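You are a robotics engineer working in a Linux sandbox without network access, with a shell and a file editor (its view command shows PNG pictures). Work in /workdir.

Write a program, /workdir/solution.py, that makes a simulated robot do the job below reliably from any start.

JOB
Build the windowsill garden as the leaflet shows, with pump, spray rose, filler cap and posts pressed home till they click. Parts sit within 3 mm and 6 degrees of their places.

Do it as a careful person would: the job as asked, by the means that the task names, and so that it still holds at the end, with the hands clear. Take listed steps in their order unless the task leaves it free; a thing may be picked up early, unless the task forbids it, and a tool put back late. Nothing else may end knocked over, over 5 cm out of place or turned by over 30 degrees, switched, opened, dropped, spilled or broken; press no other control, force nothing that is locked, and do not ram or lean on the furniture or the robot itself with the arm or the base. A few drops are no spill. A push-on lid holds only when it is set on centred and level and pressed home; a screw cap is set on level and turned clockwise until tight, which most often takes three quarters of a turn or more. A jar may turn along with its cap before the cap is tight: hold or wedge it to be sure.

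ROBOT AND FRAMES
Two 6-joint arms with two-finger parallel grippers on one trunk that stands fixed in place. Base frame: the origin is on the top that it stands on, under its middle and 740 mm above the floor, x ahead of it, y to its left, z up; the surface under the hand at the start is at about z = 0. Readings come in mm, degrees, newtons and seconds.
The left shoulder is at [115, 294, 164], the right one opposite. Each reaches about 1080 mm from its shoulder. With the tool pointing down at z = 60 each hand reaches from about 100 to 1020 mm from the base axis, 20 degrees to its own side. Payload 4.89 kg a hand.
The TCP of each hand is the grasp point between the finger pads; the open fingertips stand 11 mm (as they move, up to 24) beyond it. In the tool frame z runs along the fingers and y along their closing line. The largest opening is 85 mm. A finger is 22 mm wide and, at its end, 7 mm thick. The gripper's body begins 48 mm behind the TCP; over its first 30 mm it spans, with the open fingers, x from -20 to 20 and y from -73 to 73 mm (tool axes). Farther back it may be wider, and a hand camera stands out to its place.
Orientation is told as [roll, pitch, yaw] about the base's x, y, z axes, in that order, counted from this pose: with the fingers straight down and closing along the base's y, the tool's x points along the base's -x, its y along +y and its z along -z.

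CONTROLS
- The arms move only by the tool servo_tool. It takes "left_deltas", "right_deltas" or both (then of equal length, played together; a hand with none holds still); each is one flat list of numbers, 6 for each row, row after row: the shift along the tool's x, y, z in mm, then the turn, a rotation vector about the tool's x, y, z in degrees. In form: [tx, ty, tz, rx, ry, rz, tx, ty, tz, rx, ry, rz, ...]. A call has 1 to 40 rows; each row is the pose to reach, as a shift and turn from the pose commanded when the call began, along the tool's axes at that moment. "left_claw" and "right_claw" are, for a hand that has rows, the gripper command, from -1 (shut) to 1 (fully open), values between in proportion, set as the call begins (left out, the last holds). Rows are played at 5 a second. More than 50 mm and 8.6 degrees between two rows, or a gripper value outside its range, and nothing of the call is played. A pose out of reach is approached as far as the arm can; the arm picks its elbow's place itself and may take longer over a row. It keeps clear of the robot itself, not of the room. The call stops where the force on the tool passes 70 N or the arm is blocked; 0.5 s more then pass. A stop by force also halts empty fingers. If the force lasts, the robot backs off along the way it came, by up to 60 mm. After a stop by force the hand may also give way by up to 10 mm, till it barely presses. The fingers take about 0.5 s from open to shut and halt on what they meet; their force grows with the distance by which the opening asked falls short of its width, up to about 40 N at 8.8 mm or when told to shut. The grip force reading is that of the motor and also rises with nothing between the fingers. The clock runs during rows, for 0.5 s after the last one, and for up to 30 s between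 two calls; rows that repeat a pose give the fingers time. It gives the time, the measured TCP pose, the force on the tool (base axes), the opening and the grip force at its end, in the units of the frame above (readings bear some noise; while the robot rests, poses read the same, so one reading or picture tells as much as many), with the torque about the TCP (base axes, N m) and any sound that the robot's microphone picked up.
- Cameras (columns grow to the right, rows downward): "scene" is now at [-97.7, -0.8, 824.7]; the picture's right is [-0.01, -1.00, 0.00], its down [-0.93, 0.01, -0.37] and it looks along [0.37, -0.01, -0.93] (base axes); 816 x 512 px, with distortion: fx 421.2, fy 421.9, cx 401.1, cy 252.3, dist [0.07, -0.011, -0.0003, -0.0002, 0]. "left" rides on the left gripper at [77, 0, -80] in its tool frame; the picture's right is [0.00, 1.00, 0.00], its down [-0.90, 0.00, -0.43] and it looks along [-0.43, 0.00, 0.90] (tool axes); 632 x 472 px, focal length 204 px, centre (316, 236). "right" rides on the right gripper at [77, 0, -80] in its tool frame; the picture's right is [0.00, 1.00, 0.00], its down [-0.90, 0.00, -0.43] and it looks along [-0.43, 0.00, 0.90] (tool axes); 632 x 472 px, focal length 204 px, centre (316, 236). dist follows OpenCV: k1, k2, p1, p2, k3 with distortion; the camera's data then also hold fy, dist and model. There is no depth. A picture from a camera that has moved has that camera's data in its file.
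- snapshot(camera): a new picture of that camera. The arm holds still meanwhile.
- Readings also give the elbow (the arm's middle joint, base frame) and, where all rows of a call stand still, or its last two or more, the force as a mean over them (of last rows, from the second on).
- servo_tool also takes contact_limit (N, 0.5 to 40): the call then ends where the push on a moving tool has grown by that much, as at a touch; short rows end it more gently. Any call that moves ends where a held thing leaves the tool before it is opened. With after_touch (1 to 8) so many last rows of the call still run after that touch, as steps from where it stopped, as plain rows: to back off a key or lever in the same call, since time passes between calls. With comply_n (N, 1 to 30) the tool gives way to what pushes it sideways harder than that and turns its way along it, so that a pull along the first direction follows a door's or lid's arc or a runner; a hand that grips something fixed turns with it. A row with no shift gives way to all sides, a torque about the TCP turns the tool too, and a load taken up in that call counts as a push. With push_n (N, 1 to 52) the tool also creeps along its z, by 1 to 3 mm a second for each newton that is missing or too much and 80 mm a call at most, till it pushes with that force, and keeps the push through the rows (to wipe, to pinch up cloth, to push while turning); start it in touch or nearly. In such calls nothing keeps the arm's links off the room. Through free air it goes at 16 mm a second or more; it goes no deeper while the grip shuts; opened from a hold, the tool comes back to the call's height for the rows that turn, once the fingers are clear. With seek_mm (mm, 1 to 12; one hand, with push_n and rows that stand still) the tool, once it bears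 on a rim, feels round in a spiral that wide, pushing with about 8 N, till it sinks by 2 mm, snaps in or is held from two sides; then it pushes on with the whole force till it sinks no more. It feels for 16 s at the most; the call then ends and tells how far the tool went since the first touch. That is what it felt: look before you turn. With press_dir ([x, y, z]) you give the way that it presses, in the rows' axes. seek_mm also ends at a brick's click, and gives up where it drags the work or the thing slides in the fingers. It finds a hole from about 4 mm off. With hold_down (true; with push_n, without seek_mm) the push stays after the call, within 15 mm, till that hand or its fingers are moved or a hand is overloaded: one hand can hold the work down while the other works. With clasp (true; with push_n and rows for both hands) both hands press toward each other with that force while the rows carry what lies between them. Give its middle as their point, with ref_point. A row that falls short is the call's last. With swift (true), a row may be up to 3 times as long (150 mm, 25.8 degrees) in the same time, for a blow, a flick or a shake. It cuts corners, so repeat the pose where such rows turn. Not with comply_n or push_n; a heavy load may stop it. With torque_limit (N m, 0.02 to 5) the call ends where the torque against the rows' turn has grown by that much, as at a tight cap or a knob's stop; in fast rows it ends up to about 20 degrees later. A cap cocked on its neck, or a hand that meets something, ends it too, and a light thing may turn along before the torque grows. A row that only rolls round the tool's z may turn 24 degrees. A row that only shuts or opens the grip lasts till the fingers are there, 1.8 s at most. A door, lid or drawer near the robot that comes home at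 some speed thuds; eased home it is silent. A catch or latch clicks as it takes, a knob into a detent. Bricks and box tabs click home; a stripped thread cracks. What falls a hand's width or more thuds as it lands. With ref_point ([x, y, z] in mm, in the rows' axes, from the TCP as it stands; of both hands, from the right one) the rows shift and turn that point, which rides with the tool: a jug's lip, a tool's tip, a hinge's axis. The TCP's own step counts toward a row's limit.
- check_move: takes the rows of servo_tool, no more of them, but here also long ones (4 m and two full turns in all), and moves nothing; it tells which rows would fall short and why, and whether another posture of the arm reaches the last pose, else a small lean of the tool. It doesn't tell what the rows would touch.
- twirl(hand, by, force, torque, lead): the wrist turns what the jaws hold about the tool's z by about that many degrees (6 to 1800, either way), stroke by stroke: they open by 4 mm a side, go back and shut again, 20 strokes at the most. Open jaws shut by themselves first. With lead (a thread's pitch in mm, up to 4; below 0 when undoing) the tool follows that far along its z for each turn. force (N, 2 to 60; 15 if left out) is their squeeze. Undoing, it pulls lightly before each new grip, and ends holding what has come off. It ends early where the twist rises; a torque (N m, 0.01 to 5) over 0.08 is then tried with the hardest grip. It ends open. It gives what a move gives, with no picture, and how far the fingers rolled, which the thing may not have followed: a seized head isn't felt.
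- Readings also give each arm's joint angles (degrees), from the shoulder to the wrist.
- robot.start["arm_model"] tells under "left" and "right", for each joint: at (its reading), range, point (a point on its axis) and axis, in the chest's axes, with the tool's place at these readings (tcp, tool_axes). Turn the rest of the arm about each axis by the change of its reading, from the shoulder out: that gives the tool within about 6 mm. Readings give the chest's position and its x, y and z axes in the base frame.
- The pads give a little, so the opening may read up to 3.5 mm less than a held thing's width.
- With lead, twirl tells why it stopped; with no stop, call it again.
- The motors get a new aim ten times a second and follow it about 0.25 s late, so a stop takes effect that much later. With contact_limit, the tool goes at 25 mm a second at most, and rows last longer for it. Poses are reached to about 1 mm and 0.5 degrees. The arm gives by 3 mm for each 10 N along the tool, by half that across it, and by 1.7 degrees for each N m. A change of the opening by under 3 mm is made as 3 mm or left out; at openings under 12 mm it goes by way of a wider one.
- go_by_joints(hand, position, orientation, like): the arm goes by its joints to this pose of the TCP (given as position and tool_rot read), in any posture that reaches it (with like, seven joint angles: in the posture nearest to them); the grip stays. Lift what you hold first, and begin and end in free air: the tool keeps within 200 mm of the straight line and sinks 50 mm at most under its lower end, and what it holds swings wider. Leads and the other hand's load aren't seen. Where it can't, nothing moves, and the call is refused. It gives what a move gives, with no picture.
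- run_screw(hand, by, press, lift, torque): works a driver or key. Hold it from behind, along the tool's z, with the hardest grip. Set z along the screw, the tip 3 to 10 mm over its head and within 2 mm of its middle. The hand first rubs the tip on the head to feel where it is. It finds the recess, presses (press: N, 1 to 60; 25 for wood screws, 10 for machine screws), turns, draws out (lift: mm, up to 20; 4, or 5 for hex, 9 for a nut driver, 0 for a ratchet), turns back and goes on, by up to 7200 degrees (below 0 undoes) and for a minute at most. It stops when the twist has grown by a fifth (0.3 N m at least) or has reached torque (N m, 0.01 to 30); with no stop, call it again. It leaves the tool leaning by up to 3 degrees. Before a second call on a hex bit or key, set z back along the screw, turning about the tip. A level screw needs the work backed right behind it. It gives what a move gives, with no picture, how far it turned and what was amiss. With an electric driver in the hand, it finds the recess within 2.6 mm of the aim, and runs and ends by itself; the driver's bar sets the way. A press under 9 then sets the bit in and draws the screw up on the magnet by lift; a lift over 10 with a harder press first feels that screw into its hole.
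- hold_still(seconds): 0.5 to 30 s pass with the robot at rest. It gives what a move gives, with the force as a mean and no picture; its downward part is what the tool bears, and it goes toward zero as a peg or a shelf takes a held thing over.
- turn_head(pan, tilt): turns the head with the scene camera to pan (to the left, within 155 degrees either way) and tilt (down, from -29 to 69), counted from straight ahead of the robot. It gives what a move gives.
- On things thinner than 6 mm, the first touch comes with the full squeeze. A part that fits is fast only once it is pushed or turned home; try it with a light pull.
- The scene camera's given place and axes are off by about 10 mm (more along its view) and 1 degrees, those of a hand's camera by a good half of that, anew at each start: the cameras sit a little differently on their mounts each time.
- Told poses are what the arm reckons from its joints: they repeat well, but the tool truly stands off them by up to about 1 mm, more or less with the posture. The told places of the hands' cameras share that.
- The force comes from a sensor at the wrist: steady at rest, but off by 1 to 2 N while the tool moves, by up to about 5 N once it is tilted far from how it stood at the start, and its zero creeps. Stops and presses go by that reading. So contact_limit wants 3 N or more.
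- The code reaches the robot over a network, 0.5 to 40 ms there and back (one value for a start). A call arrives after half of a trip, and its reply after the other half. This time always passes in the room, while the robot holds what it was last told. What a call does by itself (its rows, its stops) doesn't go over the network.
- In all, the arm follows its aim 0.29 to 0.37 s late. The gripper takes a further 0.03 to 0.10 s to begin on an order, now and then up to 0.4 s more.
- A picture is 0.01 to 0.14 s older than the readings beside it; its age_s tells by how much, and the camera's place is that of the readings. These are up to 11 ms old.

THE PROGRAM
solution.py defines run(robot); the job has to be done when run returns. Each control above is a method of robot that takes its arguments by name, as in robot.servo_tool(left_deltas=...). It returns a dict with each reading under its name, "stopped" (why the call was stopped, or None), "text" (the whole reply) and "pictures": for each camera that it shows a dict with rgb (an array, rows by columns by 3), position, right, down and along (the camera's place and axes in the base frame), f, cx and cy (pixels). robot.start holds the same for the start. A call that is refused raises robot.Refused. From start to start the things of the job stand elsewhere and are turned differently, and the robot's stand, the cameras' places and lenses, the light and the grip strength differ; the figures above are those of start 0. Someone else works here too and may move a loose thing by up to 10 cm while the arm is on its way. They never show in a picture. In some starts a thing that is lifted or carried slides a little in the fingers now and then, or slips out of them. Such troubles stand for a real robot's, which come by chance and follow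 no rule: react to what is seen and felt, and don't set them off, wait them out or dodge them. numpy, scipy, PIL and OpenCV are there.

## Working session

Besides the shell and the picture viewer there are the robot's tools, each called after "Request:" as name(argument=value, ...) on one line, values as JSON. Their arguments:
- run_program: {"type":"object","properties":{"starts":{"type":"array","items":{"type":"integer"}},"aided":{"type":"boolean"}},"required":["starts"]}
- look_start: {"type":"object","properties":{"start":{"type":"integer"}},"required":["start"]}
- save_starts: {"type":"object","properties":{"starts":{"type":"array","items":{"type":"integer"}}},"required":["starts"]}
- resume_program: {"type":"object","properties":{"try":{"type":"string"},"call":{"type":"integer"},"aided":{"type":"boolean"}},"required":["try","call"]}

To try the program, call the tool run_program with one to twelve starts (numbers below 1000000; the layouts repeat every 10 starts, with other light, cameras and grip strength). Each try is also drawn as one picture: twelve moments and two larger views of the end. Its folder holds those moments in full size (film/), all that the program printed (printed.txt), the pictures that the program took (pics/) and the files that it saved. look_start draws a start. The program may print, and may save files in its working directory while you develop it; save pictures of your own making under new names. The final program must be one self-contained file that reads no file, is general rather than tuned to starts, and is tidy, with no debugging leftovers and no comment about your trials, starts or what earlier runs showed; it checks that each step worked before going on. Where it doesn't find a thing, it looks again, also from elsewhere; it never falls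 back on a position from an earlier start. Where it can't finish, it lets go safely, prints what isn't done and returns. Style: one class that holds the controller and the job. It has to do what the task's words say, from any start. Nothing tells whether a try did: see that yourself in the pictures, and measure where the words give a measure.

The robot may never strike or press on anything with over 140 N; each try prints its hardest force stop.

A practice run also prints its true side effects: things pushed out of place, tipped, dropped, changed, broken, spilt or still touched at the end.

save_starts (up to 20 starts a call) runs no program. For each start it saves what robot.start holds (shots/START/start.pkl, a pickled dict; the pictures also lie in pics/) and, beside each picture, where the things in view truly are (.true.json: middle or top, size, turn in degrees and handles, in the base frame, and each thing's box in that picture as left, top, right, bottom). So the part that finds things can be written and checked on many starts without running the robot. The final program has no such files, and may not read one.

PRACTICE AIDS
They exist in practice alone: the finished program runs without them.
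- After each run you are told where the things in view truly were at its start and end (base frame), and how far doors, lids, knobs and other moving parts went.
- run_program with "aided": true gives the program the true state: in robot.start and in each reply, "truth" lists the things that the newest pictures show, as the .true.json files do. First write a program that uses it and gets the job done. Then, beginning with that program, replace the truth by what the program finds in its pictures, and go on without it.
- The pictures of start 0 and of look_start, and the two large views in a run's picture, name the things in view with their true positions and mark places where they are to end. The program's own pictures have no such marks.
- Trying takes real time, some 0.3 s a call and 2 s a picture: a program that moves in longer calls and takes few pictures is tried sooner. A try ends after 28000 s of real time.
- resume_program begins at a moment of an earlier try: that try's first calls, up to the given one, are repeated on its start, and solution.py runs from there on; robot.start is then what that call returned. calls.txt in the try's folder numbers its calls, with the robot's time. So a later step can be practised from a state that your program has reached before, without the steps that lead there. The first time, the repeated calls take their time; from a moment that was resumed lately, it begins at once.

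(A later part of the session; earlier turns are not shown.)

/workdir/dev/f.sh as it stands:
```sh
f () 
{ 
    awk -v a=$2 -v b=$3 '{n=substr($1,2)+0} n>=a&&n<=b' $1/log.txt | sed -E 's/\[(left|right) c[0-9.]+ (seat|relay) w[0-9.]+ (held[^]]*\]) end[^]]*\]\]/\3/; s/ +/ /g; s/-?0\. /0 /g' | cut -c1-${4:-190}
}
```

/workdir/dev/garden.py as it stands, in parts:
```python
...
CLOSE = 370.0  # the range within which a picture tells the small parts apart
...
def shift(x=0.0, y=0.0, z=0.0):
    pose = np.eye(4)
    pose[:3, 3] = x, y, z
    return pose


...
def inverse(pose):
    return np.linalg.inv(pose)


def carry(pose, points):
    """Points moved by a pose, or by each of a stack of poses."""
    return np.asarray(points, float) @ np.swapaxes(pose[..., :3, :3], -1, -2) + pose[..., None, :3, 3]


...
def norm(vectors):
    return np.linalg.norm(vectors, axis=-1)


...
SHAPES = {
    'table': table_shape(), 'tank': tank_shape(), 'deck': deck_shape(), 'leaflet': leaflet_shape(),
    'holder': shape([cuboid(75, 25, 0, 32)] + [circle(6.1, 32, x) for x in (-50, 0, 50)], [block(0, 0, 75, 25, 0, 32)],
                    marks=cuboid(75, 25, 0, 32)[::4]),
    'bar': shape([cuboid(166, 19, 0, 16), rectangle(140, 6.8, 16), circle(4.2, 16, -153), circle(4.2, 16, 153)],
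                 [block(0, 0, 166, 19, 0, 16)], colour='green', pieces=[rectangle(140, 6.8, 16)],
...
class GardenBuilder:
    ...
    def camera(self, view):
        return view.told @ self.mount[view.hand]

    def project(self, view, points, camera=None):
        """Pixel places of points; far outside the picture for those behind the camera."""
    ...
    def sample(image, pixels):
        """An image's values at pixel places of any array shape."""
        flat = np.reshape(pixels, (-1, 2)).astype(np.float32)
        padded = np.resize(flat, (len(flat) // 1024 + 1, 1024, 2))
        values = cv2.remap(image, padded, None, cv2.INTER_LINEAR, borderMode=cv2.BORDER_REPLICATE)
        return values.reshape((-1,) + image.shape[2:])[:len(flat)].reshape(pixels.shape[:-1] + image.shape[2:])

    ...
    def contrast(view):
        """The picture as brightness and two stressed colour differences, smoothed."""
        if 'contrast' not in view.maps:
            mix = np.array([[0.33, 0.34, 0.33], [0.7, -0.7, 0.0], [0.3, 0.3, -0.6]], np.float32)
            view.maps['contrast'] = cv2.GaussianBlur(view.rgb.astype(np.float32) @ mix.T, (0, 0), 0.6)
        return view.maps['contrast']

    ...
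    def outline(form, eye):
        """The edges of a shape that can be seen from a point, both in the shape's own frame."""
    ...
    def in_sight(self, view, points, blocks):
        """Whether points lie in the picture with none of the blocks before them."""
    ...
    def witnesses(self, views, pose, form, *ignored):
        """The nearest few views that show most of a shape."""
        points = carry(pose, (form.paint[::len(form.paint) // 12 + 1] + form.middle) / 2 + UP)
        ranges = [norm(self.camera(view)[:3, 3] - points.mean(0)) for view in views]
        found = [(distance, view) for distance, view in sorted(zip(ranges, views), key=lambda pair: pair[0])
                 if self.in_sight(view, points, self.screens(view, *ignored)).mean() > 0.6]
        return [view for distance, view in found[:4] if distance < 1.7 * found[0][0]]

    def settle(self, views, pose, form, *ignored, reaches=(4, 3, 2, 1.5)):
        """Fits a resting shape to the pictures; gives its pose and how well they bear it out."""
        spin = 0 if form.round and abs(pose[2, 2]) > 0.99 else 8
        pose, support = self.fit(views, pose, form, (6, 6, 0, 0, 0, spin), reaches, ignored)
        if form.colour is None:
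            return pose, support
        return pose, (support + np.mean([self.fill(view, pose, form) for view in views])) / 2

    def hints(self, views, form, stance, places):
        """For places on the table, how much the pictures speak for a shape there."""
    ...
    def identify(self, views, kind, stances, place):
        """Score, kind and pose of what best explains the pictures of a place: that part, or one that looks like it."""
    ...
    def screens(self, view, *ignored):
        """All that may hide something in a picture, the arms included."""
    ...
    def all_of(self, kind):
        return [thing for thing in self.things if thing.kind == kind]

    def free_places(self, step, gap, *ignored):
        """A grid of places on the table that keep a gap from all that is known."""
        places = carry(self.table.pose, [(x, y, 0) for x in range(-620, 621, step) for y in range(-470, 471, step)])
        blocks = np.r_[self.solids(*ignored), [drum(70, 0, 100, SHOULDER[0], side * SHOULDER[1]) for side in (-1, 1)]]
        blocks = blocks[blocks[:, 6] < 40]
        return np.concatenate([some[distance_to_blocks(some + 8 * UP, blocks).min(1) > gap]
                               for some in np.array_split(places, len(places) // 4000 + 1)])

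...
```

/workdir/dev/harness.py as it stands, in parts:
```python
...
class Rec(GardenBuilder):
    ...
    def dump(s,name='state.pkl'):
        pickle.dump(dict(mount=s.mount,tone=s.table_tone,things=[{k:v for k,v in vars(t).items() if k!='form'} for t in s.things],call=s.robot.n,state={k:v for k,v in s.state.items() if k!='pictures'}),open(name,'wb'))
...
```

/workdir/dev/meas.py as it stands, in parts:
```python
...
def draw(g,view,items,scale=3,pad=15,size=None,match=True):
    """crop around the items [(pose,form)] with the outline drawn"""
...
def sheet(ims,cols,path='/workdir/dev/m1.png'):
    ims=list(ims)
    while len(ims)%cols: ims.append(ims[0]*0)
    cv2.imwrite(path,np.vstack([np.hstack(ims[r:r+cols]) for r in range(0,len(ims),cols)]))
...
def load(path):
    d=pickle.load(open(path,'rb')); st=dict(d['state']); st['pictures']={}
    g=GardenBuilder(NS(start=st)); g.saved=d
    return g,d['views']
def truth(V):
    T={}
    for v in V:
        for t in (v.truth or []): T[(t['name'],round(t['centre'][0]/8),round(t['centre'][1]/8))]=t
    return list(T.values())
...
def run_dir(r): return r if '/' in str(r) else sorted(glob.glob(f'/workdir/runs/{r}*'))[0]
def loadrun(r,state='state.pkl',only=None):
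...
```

View /workdir/dev/m1.png

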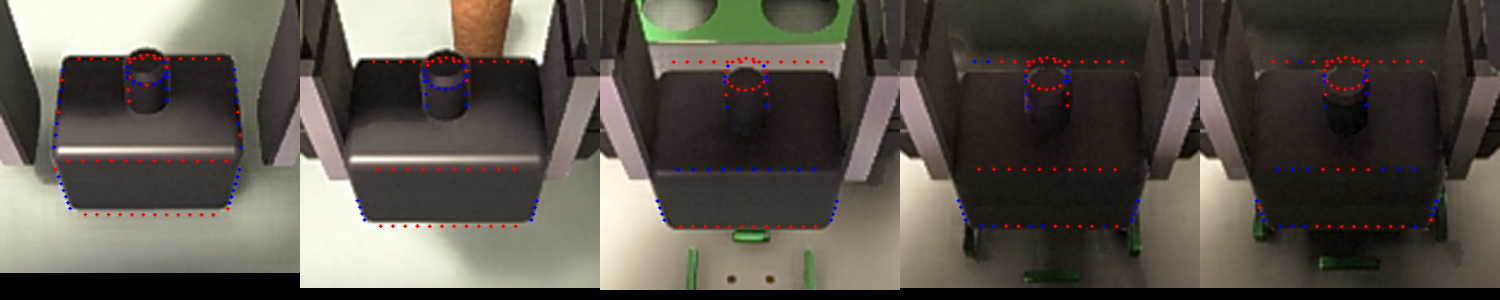

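```bash
cd /workdir
cd runs; grep -E 'find_large|hunt|find_small|look_at' 013_start5/log.txt | head -64 | tail -52 | sed -E 's/arr\([0-9, ]*\) \(rose[^)]*\) False//; s/ +/ /g' | cut -c1-130; cd ../dev; cat > t15.py <<'E'
from meas import *
ims=[]
for run in ('013_start5','013_start13'):
  g,V=loadrun(run,'state0.pkl'); print([(t.kind,t.pose[:2,3].round()) for t in g.things if t.kind in('dome','bar')])
  V=[v for v in V if v.tag in('look_at','')][:43]
  T=[t for t in truth(V) if 'dome' in t['name']]
  for t in T:
    pose=shift(*t['centre'][:2]); W=g.witnesses(V,pose,SHAPES['dome'],*g.all_of('dome'))
    print(run,t['centre'],[v.index for v in W],[round(g.settle([v],pose,SHAPES['dome'],*g.all_of('dome'))[1],2) for v in W])
    for v in W[:2]: ims.append(draw(g,v,[(pose,SHAPES['dome'])],size=(230,230),pad=15))
sheet(ims,6)
E
python3 t15.py
```

```text
[70 t182] look_at [399.2 714.8 20. ] 420 -> v19
[75 t204] look_at [ -83.4 -121.7 20. ] 420 -> v20
[78 t216] look_at [243.3 589.5 20. ] 420 -> v21
[82 t232] look_at [626. 512.2 20. ] 420 -> v22
[86 t249] look_at [-146.6 276.5 20. ] 420 -> v23
[92 t276] look_at [ 143.4 -324.3 20. ] 420 -> v24
[97 t297] look_at [235.6 519.2 20. ] 420 -> v25
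[97 t297] find_large bar -> None
[97 t297] find_small -> ([749.4 536.8 29.5] [499.2 431.3 30. ] [399.2 520. 29.5] [274.1 346.7 30. ] [ 195.1 -198.1 62. ] [517. 240
[101 t336] look_at [ 195.1 -198.1 62. ] 230 -> v26
[104 t340] look_at [ 97.9 120.6 21.5] 230 -> v27
[107 t346] look_at [517. 240.8 29.5] 230 -> v28
[110 t349] look_at [274.1 346.7 30. ] 230 -> v29
[114 t362] look_at [499.2 431.3 30. ] 230 -> v30
[114 t362] find_small -> ([ 98.8 120.5 21.5] [254.5 153.8 21.5])
[118 t387] look_at [ 98.8 120.5 21.5] 230 -> v31
[121 t395] look_at [254.5 153.8 21.5] 230 -> v32
[121 t395] find_small -> ([ 99.2 120.5 21.5] [254.4 153. 21.5])
[124 t407] look_at [ 99.2 120.5 21.5] 230 -> v33
[124 t407] find_small -> ([254.4 153. 21.5] [ 99.2 120.9 21.5])
[127 t421] look_at [438.2 746.1 20. ] 330 -> v34
[127 t421] find_small -> ([254.4 153. 21.5] [ 99.2 120.9 21.5])
[131 t435] look_at [ -83.4 -121.7 20. ] 330 -> v35
[131 t435] find_small -> ([254.4 153. 21.5] [ 99.2 120.9 21.5])
[134 t444] look_at [-232.3 143.6 20. ] 330 -> v36
[134 t444] find_small -> ([254.4 153. 21.5] [ 99.2 120.9 21.5])
[138 t463] look_at [212. 628.5 20. ] 330 -> v37
[138 t463] find_small -> ([254.4 153. 21.5] [ 99.2 120.9 21.5])
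[142 t480] look_at [-177.9 315.5 20. ] 330 -> v38
[142 t480] find_small -> ([254.4 153. 21.5] [ 99.2 120.9 21.5])
[145 t492] look_at [469.5 707.1 20. ] 330 -> v39
[145 t492] find_small -> ([254.4 153. 21.5] [ 99.2 120.9 21.5])
[148 t506] look_at [751.3 356.2 20. ] 330 -> v40
[148 t506] find_small -> ([254.4 153. 21.5] [ 99.2 120.9 21.5])
[152 t521] look_at [-232.3 143.6 20. ] 330 -> v41
[152 t521] find_small -> ([254.4 153. 21.5] [ 99.2 120.9 21.5])
[155 t534] look_at [ 213.7 -331.9 20. ] 330 -> v42
[155 t534] hunt (rose dipstick cap pod basket pump) -> False
[651 t1248] find_small arr(39134, 3) (dome) True -> ([254.9 154.3 21.5] [ 146. -470.8 27.5])
[654 t1256] look_at [ 146. -470.8 27.5] 230 -> v149
[657 t1262] look_at [254.9 154.3 21.5] 230 -> v150
[657 t1262] find_small arr(39134, 3) (dome) True -> ([-241.3 335.9 27.5])
[660 t1270] look_at [-241.3 335.9 27.5] 230 -> v151
[660 t1270] find_small arr(38994, 3) (dome) True -> ([-101.5 -94.4 27.5])
[663 t1280] look_at [-101.5 -94.4 27.5] 230 -> v152
[663 t1280] find_small arr(38994, 3) (dome) True -> ([ 98.8 120.8 21.5])
[666 t1292] look_at [ 98.8 120.8 21.5] 230 -> v153
[666 t1292] find_small arr(38994, 3) (dome) True -> ([-369.2 -9.7 27.5])
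[669 t1304] look_at [-369.2 -9.7 27.5] 230 -> v154
[669 t1304] find_small arr(38994, 3) (dome) True -> ([ 99.1 121. 21.5])
[672 t1316] look_at [ 99.1 121. 21.5] 230 -> v155
[672 t1316] find_small arr(38994, 3) (dome) True -> ([-42.6 453.8 27.5])
[('dome', array([ 327., -240.])), ('dome', array([150.,  28.]))]
013_start5 [99.0, 121.0, 22.0] [31, 33, 27] [np.float64(0.55), np.float64(0.46), np.float64(0.54)]
013_start5 [255.0, 153.0, 22.0] [11, 32, 16, 15] [np.float64(0.65), np.float64(0.6), np.float64(0.59), np.float64(0.47)]
013_start5 [151.0, 28.0, 22.0] [33, 27, 31, 9] [np.float64(0.51), np.float64(0.73), np.float64(0.58), np.float64(0.73)]
013_start5 [328.0, -239.0, 22.0] [12, 42, 17, 26] [np.float64(0.61), np.float64(0.44), np.float64(0.69), np.float64(0.66)]
[('bar', array([ 117., -170.])), ('dome', array([ 347., -333.])), ('dome', array([   7., -117.])), ('dome', array([340.,  91.]))]
013_start13 [341.0, 90.0, 22.0] [21, 24, 25, 33] [np.float64(0.65), np.float64(0.51), np.float64(0.61), np.float64(0.64)]
013_start13 [416.0, 6.0, 22.0] [21, 24, 25, 11] [np.float64(0.57), np.float64(0.55), np.float64(0.66), np.float64(0.61)]
013_start13 [348.0, -333.0, 22.0] [12, 14, 31, 10] [np.float64(0.66), np.float64(0.68), np.float64(0.58), np.float64(0.63)]
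013_start13 [7.0, -117.0, 22.0] [19] [np.float64(0.92)]
```

View /workdir/dev/m1.png

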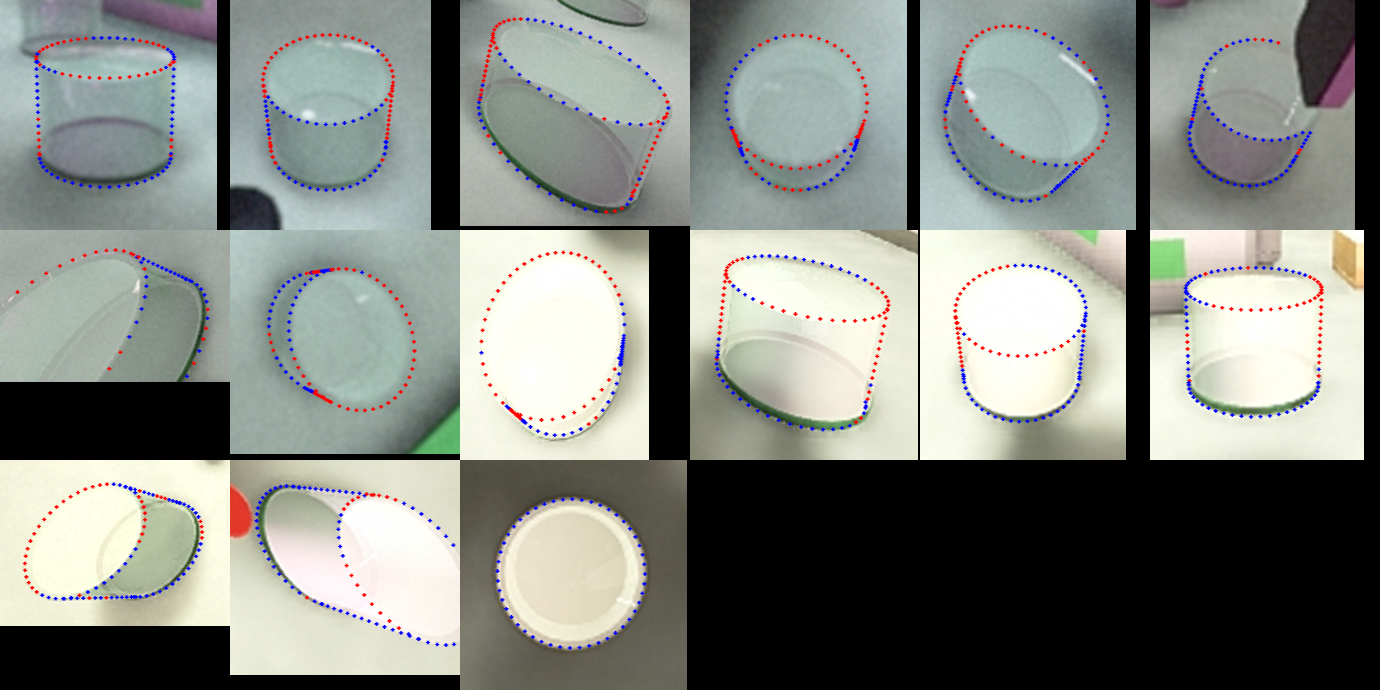

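```bash
cd /workdir/dev; cat > mkbench.py <<'E'
from meas import *
B=[]
for run in ('013_start5','013_start13','013_start0','010_start3','009_start1','009_start6'):
  st='state0.pkl' if run[:3]!='009' else 'state.pkl'
  g,V=loadrun(run,st,only=lambda v:v.index<43); n=pickle.load(open(run_dir(run)+'/'+st,'rb'))['call']; V=[v for v in V if v.call<=n]
  g.things=[t for t in g.things if t.kind!='dome']; T=[t['centre'] for t in truth(V) if 'dome' in t['name']]
  f=SHAPES['dome']; places=g.free_places(5,6); F=[]
  for st_ in f.stances[:2]:
    rating=g.hints(V,f,st_,places)
    for k in range(14):
        p=places[rating.argmax()]; rating[norm(places-p)<30]=0
        if min(norm(p[:2]-np.array(c[:2])) for c in T)>45:
            sc,_,pose=g.identify(V,'dome',[st_],p)
            if pose is not None: F.append(pose)
  B.append((run,st,n,[shift(*c[:2]) for c in T],F)); print(run,len(T),len(F),flush=True)
pickle.dump(B,open('bench.pkl','wb'))
E
export OMP_NUM_THREADS=1; time python3 mkbench.py
cat > t16.py <<'E'
from meas import *
B=pickle.load(open('bench.pkl','rb')); f=SHAPES['dome']
def prof(g,v,pose,form,along_px):
    edges=g.outline(form,carry(inverse(pose),[g.camera(v)[:3,3]])[0]); edges=edges[g.in_sight(v,carry(pose,edges[:,:3]),g.screens(v))]
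    px=g.project(v,carry(pose,edges[:,:3])); al=g.project(v,carry(pose,edges[:,:3]+edges[:,3:]))-px; al/=np.maximum(norm(al),1e-6)[:,None]; ac=al[:,::-1]*[-1,1]
    off=np.arange(-7,7.1,0.5); P=px[:,None,None]+ac[:,None,None]*off[:,None,None]+al[:,None,None]*np.array(along_px)[:,None]
    pr=g.sample(g.contrast(v),P).mean(2); lev=pr[...,0].mean(1,keepdims=True)+40
    return norm(pr[:,2:]-pr[:,:-2])/lev,off[1:-1]
def scores(g,W,pose):
    out=[]
    for alp in ([-1.2,0,1.2],[-3,-1.5,0,1.5,3]):
      R=[prof(g,v,pose,f,alp) for v in W]; S=np.concatenate([r[0] for r in R]); off=R[0][1]
      if not len(S): return [0]*6
      near=S[:,np.abs(off)<=1].max(1); b=np.median(S,1); far=S[:,np.abs(off)>=2.5].max(1); q=np.percentile(S[:,np.abs(off)>=2],60,axis=1)
      out+=[(near**2/(near**2+(2.5*b)**2+0.006**2)).sum()/(len(S)+3),np.clip((near-1.3*q)/(0.6*near+0.004),0,1).sum()/(len(S)+3),np.clip((near/(far+0.002)-0.7)/0.7,0,1).sum()/(len(S)+3)]
    return out
TT=[];FF=[];T1=[]
for run,st,n,T,F in B:
    g,V=loadrun(run,st,only=lambda v:v.call<=n); V=[v for v in V if v.call<=n]; g.things=[t for t in g.things if t.kind!='dome']
    for L,O in((T,TT),(F,FF)):
        for pose in L:
            W=g.witnesses(V,pose,f)
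            if not W or norm(g.camera(W[0])[:3,3]-pose[:3,3])>CLOSE: continue
            p,s=g.settle(W,pose,f); O.append([s]+scores(g,W,p))
            if O is TT:
                for v in W: p,s=g.settle([v],pose,f); T1.append([s]+scores(g,[v],p))
for name,O in(('true',TT),('true1',T1),('false',FF)): print(name,len(O)); print(np.percentile(O,[0,10,50,90,100],axis=0).round(2))
E
python3 t16.py
```

```text
013_start5 4 18
013_start13 4 18
013_start0 4 20
010_start3 4 16
009_start1 4 20
009_start6 4 20
true 22
[[0.53 0.57 0.69 0.47 0.57 0.69 0.47]
 [0.57 0.59 0.71 0.53 0.59 0.7  0.55]
 [0.68 0.74 0.86 0.64 0.74 0.85 0.64]
 [0.78 0.78 0.92 0.77 0.77 0.91 0.79]
 [0.92 0.88 0.94 0.94 0.88 0.94 0.94]]
true1 71
[[0.44 0.4  0.43 0.24 0.39 0.42 0.3 ]
 [0.54 0.55 0.66 0.39 0.55 0.66 0.38]
 [0.69 0.71 0.83 0.65 0.71 0.82 0.66]
 [0.8  0.8  0.93 0.82 0.8  0.92 0.83]
 [0.92 0.88 0.97 0.94 0.88 0.97 0.94]]
false 55
[[0.19 0.28 0.2  0.14 0.28 0.21 0.13]
 [0.23 0.31 0.26 0.2  0.29 0.23 0.2 ]
 [0.31 0.38 0.34 0.27 0.36 0.32 0.26]
 [0.38 0.45 0.43 0.36 0.44 0.42 0.37]
 [0.5  0.53 0.53 0.43 0.51 0.53 0.45]]
real	1m7.384s
user	1m6.672s
sys	0m0.688s
```

```bash
cd /workdir && ls src dev runs && wc -l src/*
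```

```text
dev:
__pycache__
bench.pkl
brief.py
build.sh
cal0.pkl
cal1.pkl
cal2.pkl
cal3.pkl
cal4.pkl
cal5.pkl
cal6.pkl
cal7.pkl
cal8.pkl
cal9.pkl
calB.py
f.sh
garden.py
harness.py
lib.py
m1.png
m2.png
meas.py
mkbench.py
mkworld.py
mont.py
mount3.pkl
o1
o2
sheet.py
t1.py
t10.py
t11.py
t12.py
t13.py
t14.py
t15.py
t16.py
t2.py
t3.py
t4.py
t5.py
t6.py
t7.py
t8.py
t9.py
world0.pkl
world1.pkl
world2.pkl
world3.pkl
world4.pkl
world5.pkl
world6.pkl
world7.pkl
world8.pkl
world9.pkl

runs:
002_start1
003_start5
004_start0
005_start0
006_start3
007_start3
008_start0
008_start1
008_start2
008_start3
008_start4
008_start5
008_start6
008_start7
008_start8
008_start9
009_start0
009_start1
009_start6
010_start0
010_start3
011_start3
012_start3
013_start0
013_start13
013_start5

src:
00_head.py
05_math.py
07_shapes.py
08_parts.py
10_class.py
20_arm.py
30_motion.py
40_vision.py
45_detect.py
50_world.py
55_survey.py
60_grasp.py
70_handle.py
   38 src/00_head.py
   99 src/05_math.py
   60 src/07_shapes.py
  100 src/08_parts.py
   17 src/10_class.py
  149 src/20_arm.py
   95 src/30_motion.py
  245 src/40_vision.py
  127 src/45_detect.py
   57 src/50_world.py
  160 src/55_survey.py
   99 src/60_grasp.py
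  191 src/70_handle.py
 1437 total
```

```bash
cd /workdir && cat src/00_head* src/05_math* src/07_shapes* src/08_parts*
```

```text
"""Builds the windowsill garden with two arms, guided by the hand cameras and the wrist forces.

Lengths are in mm, angles in degrees, forces in N. A pose is a 4 x 4 matrix.
"""
from itertools import product
from types import SimpleNamespace

import cv2
import numpy as np
from scipy.optimize import least_squares
from scipy.spatial.transform import Rotation

HANDS = ('left', 'right')
UP = np.array([0.0, 0.0, 1.0])

# The right arm; the left one is its mirror image.
SHOULDER = np.array([60.0, -420.0, 163.9])
UPPER_ARM, FOREARM, WRIST_SIDE, WRIST_LINK, HAND_LENGTH = 425.0, 392.0, 134.0, 100.0, 242.1
JOINT_LOW = np.array([-166.0, -91.0, 9.0, -62.0, 14.0, -171.0])
JOINT_HIGH = np.array([166.0, 108.0, 158.0, 269.0, 166.0, 171.0])
JOINT_WEIGHT = np.array([1.0, 1.0, 0.7, 0.4, 0.4, 0.25])
PARKED = np.array([-25.0, -25.0, 80.0, 55.0, 90.0, -25.0])
PARKINGS = [PARKED + [turned, 0, 0, 0, 0, 0] for turned in (0, -50, 50)]
DOWNWARD = np.diag([-1.0, 1.0, -1.0, 1.0])
FULL_OPENING = 85.0
CAMERA = np.array([77.0, 0.0, -80.0])  # in the tool frame
SIGHT = np.array([-0.309, 0.0, 0.951])  # a line of sight that passes well clear of the fingers
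TRAVEL_MARGIN = 12.0
PART_HEIGHT = 66.0  # travel stays above loose parts, wherever they are
SURE = 0.6  # the score from which a sighting is believed

CLOSE = 370.0  # the range within which a picture tells the small parts apart
HOVER = 95.0  # how far above a grasp the hand comes to look
PLAY, RELEASE = 14.0, 8.0  # how much wider than a part the fingers open to take it and to let it go
BEYOND = 8.0
# Where a part is tried, along the tool's x and y; the camera is least sure of x.
PROBES = sorted(((x + 0.55 * (row % 2), 0.9 * row) for x in np.arange(-3, 4) * 1.1 for row in range(-2, 3)),
                key=lambda probe: np.hypot(probe[0], 1.5 * probe[1]))[:16]

def shift(x=0.0, y=0.0, z=0.0):
    pose = np.eye(4)
    pose[:3, 3] = x, y, z
    return pose


def turn(axis, degrees):
    """The turn about 'x', 'y' or 'z'; an array of angles gives a stack of poses."""
    angle = np.radians(degrees)
    i, j = {'x': (1, 2), 'y': (2, 0), 'z': (0, 1)}[axis]
    pose = np.broadcast_to(np.eye(4), np.shape(angle) + (4, 4)).copy()
    pose[..., i, i] = pose[..., j, j] = np.cos(angle)
    pose[..., j, i] = np.sin(angle)
    pose[..., i, j] = -np.sin(angle)
    return pose


def twist(six):
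    """The pose given by a shift and a rotation vector."""
    pose = shift(*six[:3])
    pose[:3, :3] = Rotation.from_rotvec(six[3:], degrees=True).as_matrix()
    return pose


def untwist(pose):
    return np.r_[pose[:3, 3], Rotation.from_matrix(pose[:3, :3]).as_rotvec(degrees=True)]


def flat_poses(x, y, yaw, z=0.0):
    """Upright poses; arrays give a stack of them."""
    x, y, yaw = np.broadcast_arrays(x, y, yaw)
    poses = turn('z', yaw)
    poses[..., 0, 3], poses[..., 1, 3], poses[..., 2, 3] = x, y, z
    return poses


def inverse(pose):
    return np.linalg.inv(pose)


def carry(pose, points):
    """Points moved by a pose, or by each of a stack of poses."""
    return np.asarray(points, float) @ np.swapaxes(pose[..., :3, :3], -1, -2) + pose[..., None, :3, 3]


def heading(pose):
    return np.degrees(np.arctan2(pose[1, 0], pose[0, 0]))


def tilt_of(pose):
    return np.degrees(np.arccos(np.clip(pose[2, 2], -1, 1)))


def wrap(degrees):
    return (degrees + 180.0) % 360.0 - 180.0


def norm(vectors):
    return np.linalg.norm(vectors, axis=-1)


def balls(start, end, radius, count):
    """A row of balls (x, y, z, radius)."""
    return np.c_[np.linspace(start, end, count), np.full(count, radius)]


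def block(x, y, half_x, half_y, bottom, top, radius=0.0):
    """An upright box, grown sideways by radius: x, y, yaw, half sizes, radius, bottom, top."""
    return [x, y, 0.0, half_x, half_y, radius, bottom, top]


def drum(radius, bottom, top, x=0.0, y=0.0):
    return block(x, y, 0.0, 0.0, bottom, top, radius)


def distance_to_blocks(points, blocks):
    """The distance of each point to each block; below zero inside."""
    x, y, yaw, half_x, half_y, radius, bottom, top = np.asarray(blocks, np.float32).T
    px, py, pz = (np.asarray(points[..., k, None], np.float32) for k in range(3))
    cos, sin = np.cos(np.radians(yaw)), np.sin(np.radians(yaw))
    u = np.abs((px - x) * cos + (py - y) * sin) - half_x
    v = np.abs((py - y) * cos - (px - x) * sin) - half_y
    side = np.sqrt(np.maximum(u, 0) ** 2 + np.maximum(v, 0) ** 2) + np.minimum(np.maximum(u, v), 0) - radius
    height = np.maximum(bottom - pz, pz - top)
    return np.sqrt(np.maximum(side, 0) ** 2 + np.maximum(height, 0) ** 2) + np.minimum(np.maximum(side, height), 0)


def gap_between(centres_a, radii_a, centres_b, radii_b):
    """The least gap between two sets of balls, for each entry of a stack."""
    squared = ((centres_a ** 2).sum(-1)[..., None] + (centres_b ** 2).sum(-1)[..., None, :]
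               - 2 * centres_a @ np.swapaxes(centres_b, -1, -2))
    return (np.sqrt(np.maximum(squared, 0)) - radii_a[:, None] - radii_b).min(axis=(-1, -2))


def fingertip(opening):
    """How far the fingertips stand beyond the TCP."""
    return np.sqrt(57.5 ** 2 - (opening / 2 - 5.5) ** 2) - 33.0



def circle(radius, z, x=0.0, y=0.0, start=0.0, end=360.0):
    """Points along an arc, each with its direction."""
    count = int(np.clip(radius * (end - start) / 150, (end - start) / 20, 48))
    angle = np.radians(start + (np.arange(count) + 0.5) / count * (end - start))
    cos, sin = np.cos(angle), np.sin(angle)
    return np.c_[x + radius * cos, y + radius * sin, z + 0 * cos, -sin, cos, 0 * cos]


def line(start, end):
    """Points along a straight edge, each with its direction."""
    start, span = np.array(start, float), np.subtract(end, start)
    count = int(np.clip(norm(span) / 3, 3, 30))
    along = (np.arange(count)[:, None] + 0.5) / count
    return np.c_[start + along * span, np.tile(span / norm(span), (count, 1))]


def rectangle(half_x, half_y, z, corner=1.0, x=0.0, y=0.0):
    """The straight parts of a level rectangle."""
    a, b = half_x - corner, half_y - corner
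    edges = [line([x - a, y + side * half_y, z], [x + a, y + side * half_y, z]) for side in (-1, 1)]
    edges += [line([x + side * half_x, y - b, z], [x + side * half_x, y + b, z]) for side in (-1, 1)]
    return np.concatenate(edges)


def cuboid(half_x, half_y, bottom, top, corner=1.0):
    uprights = [line([a * half_x, b * half_y, bottom + corner], [a * half_x, b * half_y, top - corner])
                for a in (-1, 1) for b in (-1, 1)]
    return np.concatenate([rectangle(half_x, half_y, z, corner) for z in (bottom, top)] + uprights)


def shape(edges, blocks=(), cones=(), **more):
    """A thing as it stands upright on the origin.

    edges are its sharp edges, blocks fill it, cones are its round sides (radius and z, below and above).
    pieces span the convex parts that have its colour, marks are the edges by which it is searched for, and
    rests are the turns that lay it down in the ways it can rest. A hollow thing hides none of its edges.
    """
    blocks = list(blocks)
    for low_radius, bottom, high_radius, top in cones:
        slices = int(abs(high_radius - low_radius) / 1.5) + 1
        radii, levels = np.linspace(low_radius, high_radius, slices + 1), np.linspace(bottom, top, slices + 1)
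        blocks += [drum(min(radii[k:k + 2]), levels[k], levels[k + 1]) for k in range(slices)]
    edges = np.concatenate(edges)
    form = SimpleNamespace(edges=edges, blocks=np.array(blocks, float), cones=cones, hollow=False, colour=None,
                           pieces=[edges], marks=edges, rests=[], count=1, round=bool(cones))
    vars(form).update(more)
    form.pieces = [piece[:, :3] for piece in form.pieces]
    form.paint = np.concatenate(form.pieces)
    form.middle = form.paint.mean(0)
    hull = np.r_[edges[:, :3], form.paint]
    form.stances = [np.eye(4)] + [shift(*-carry(rest, [form.middle])[0, :2], -carry(rest, hull)[:, 2].min()) @ rest
                                  for rest in form.rests]
    sides = [line(turn('z', angle)[:3, :3] @ [cone[0], 0, cone[1]], turn('z', angle)[:3, :3] @ [cone[2], 0, cone[3]])[:, :3]
             for cone in cones for angle in (0, 120, 240)]
    hull, form.skin = np.concatenate([hull] + sides), hull[:1]
    while len(form.skin) < 48:
        form.skin = np.r_[form.skin, hull[None, norm(hull[:, None] - form.skin).min(1).argmax()]]
    return form


def tank_shape():
    """The label is on the side toward -y."""
    edges = [rectangle(140, 70, 68, 14), rectangle(137.4, 67.4, 68, 12)]
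    blocks = [block(0, 0, 140, 70, 0, 5)]
    for side in (-1, 1):
        edges += [circle(12.5, 50, side * 153, 0, -40 - side * 90, 220 - side * 90), circle(7, 50, side * 153)]
        blocks += [block(0, side * 68.5, 136, 1.5, 0, 68), block(side * 138.5, 0, 1.5, 66, 0, 68),
                   drum(12.5, 15, 50, side * 153)]
    marks = np.r_[rectangle(138.7, 68.7, 68, 14)[1::4], circle(8, 50, 153)[::5], circle(8, 50, -153)[::5]]
    label = np.array([(x, -70.5, z) for x in range(-100, 101, 25) for z in (25, 47)])
    return shape(edges, blocks, marks=marks, colour='green', pieces=[label])


def deck_shape():
    """The dipstick's hole is toward -y, the filler neck toward y."""
    holes = [circle(21, 12, x, y) for x, y in POD_PLACES]
    edges = [rectangle(140, 70, 12), circle(6.5, 12, 0, -44), circle(9.5, 22, 0, 44), rectangle(26.5, 6, 32)]
    blocks = [block(0, 0, 140, 70, 0, 12), block(0, 0, 26.5, 6, 12, 32), drum(11, 12, 22, 0, 44)]
    return shape(edges + holes, blocks, marks=np.r_[edges[0][2::5], np.concatenate(holes)[::4]], colour='green',
                 pieces=[np.r_[edges[0], rectangle(140, 70, 6)]])


def leaflet_shape():
    """The sheet's foot lies along x; it leans back toward y."""
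    corners = np.array([[-211, 0, 0], [211, 0, 0], [211, 150.7, 266], [-211, 150.7, 266]], float)
    edges = np.concatenate([line(corners[k - 1], corners[k]) for k in range(4)])
    blocks = [block(0, (z * 0.566 + 193) / 2, 211, (193 - z * 0.566) / 2, z, z + 19) for z in np.arange(14) * 19]
    return shape([edges], blocks, marks=edges[1::3], hollow=True)


def table_shape():
    """The table with what adjoins it: a bench with plants at one end, and a leaning board behind it."""
    blocks = [block(-925, 0, 300, 1500, 0, 165), block(-1000, 0, 250, 1500, 165, 330),
              block(-250, 640, 20, 25, 0, 240), block(250, 640, 20, 25, 0, 240), block(0, 1100, 600, 400, 0, 200)]
    blocks += [block(0, 690 - (z - 140) * 0.3, 292, 18, z, z + 42) for z in range(160, 400, 42)]
    return shape([rectangle(625, 476, 0, 20)], blocks, hollow=True)


def turned_shape(cones, lines=(), lean=0.0, painted=0, **more):
    """A round thing. lean is how its axis slopes when it lies; its colour begins with the cone painted."""
    rims = [[circle(cone[0], cone[1]), circle(cone[2], cone[3])] for cone in cones]
    edges = [rims[0][0]] * (len(cones) > 1) + rims[-1] + [circle(*rim) for rim in lines]
    return shape(edges, cones=cones, pieces=[np.concatenate(pair) for pair in rims[painted:]],
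                 rests=[turn('y', 90 - lean), turn('y', 180)], **more)


POST_FOOT = 18.0
POD_PLACES = [(x, y) for x in (-98, 98) for y in (-33, 33)]
SHAPES = {
    'table': table_shape(), 'tank': tank_shape(), 'deck': deck_shape(), 'leaflet': leaflet_shape(),
    'holder': shape([cuboid(75, 25, 0, 32)] + [circle(6.1, 32, x) for x in (-50, 0, 50)], [block(0, 0, 75, 25, 0, 32)],
                    marks=cuboid(75, 25, 0, 32)[::4]),
    'bar': shape([cuboid(166, 19, 0, 16), rectangle(140, 6.8, 16), circle(4.2, 16, -153), circle(4.2, 16, 153)],
                 [block(0, 0, 166, 19, 0, 16)], colour='green', pieces=[rectangle(140, 6.8, 16)],
                 marks=np.r_[rectangle(166, 19, 16)[::2], rectangle(140, 6.8, 16)[::2]]),
    'post': shape([circle(6.9, 18), circle(6.9, 140), circle(2.5, 155)], cones=[(5.5, 0, 5.5, 18), (6.9, 18, 6.9, 140),
                  (3.7, 140, 3.7, 153)], rests=[turn('y', 90)], count=2),
    'pump': shape([cuboid(21.4, 15.4, 0.5, 27.5, 2), circle(4.3, 39.6)], [block(0, 0, 21.4, 15.4, 0.5, 27.5)],
                  [(4.4, 28, 4.4, 39.6)], colour='black', pieces=[cuboid(21.4, 15.4, 0.5, 27.5, 0)],
                  rests=[turn('x', 90), turn('y', 90)], round=False),
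    'rose': turned_shape([(9.3, 0, 9.3, 16.5), (14, 16.5, 14, 22.7)], lean=16, colour='blue',
                         blocks=[drum(11, 22, 25)]),
    'cap': turned_shape([(15.4, 0, 15.4, 17.5)], colour='yellow'),
    'dipstick': turned_shape([(5.9, 0, 5.9, 56), (10.5, 56, 10.5, 68)], lean=4.7, painted=1, colour='red'),
    'basket': turned_shape([(15, 0, 18.5, 33.7), (24.25, 33.7, 24.25, 45.5)], [(19.9, 45.5)], 15, colour='black', count=4),
    'pod': turned_shape([(13.3, 0, 16.7, 52.4)], lean=3.7, colour='brown', count=4, blocks=[drum(10, 52, 64)]),
    'dome': turned_shape([(27.6, 0, 27.6, 43)], count=4)}
DECK_FITTINGS = shape([circle(6.5, 12, 0, -44), circle(9.5, 22, 0, 44)], SHAPES['deck'].blocks)
SMALL_PARTS = ('rose', 'dipstick', 'cap', 'pod', 'basket', 'pump', 'dome')
RIVALS = {'pump': 'basket', 'basket': 'pump', 'cap': 'pod'}  # parts of much the same colour

# How each part is taken: its width there, the middle of the grip (x, z), how far the fingertips reach
# past that, and the part's axis along which the fingers close (None for a round part).
GRIPS = {'pump': [(44, 0, 17, 7, 0), (32, 0, 17, 7, 1)], 'rose': [(28, 0, 19.5, 9, None)],
         'deck': [(12, 0, 24, 9, 1)], 'cap': [(31, 0, 11, 6, None)], 'dipstick': [(21, 0, 62, 3.5, None)],
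         'basket': [(48.5, 0, 40, 3.5, None)], 'pod': [(33, 0, 50, 4, None)], 'dome': [(55, 0, 32, 10, None)],
         'post': [(13.8, 0, 120, 14, None)], 'bar': [(38, x, 9, 6, 1) for x in (0, -35, 35)]}
SEAT_TILT = {'dome': 16, 'post': 65, 'dipstick': 65, 'deck': 35, 'bar': 35}
SQUEEZE = {'pod': 3.0, 'dome': 3.5, 'basket': 4.0}  # how far under its width a frail part is gripped
ENTRY = {'pump': 6, 'rose': 12, 'deck': 7, 'cap': 10, 'dipstick': 56, 'basket': 34, 'pod': 44, 'dome': 12, 'post': 18,
         'bar': 16}  # how far each part goes in
CLICKING = ('pump', 'rose', 'cap', 'post')
SYMMETRY = {'pump': 180, 'bar': 180, 'deck': 360}

# Ranges of red over green and of blue over both, as logarithms of ratios to the table's.
COLOURS = {'blue': [(-3, 0.1), (0.3, 3)], 'green': [(-3, -0.2), (-1, 0.0)], 'red': [(0.6, 3), (-3, 0)],
           'yellow': [(-0.2, 0.36), (-3, -0.22)], 'brown': [(-0.1, 0.85), (-1.3, -0.33)],
           'black': [(-0.25, 0.6), (-0.3, 0.4)]}
MAST = np.array([drum(45, 0, 70), block(-27, -10, 97, 35, 60, 100)]
                + [drum(22, z, z + 40, -14 - (z - 80) * 0.2) for z in range(100, 900, 40)])

# The leaflet's steps: the part, what it is seated on, and its place in the tank's frame.
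DECK_TOP = 73.0
STEPS = ([('pump', 'tank', (0, 0, 6)), ('rose', 'pump', (0, 0, 34)), ('deck', 'tank', (0, 0, DECK_TOP - 12)),
          ('cap', 'deck', (0, 44, DECK_TOP)), ('dipstick', 'deck', (0, -44, DECK_TOP - 56))]
         + [(kind, host, (x, y, DECK_TOP + z)) for kind, host, z in
            (('basket', 'deck', -33.7), ('pod', 'basket', -31.7), ('dome', 'basket', 0)) for x, y in POD_PLACES]
         + [('post', 'tank', (x, 0, 50 - POST_FOOT)) for x in (-153, 153)] + [('bar', 'tank', (0, 0, 190 - POST_FOOT))])
```

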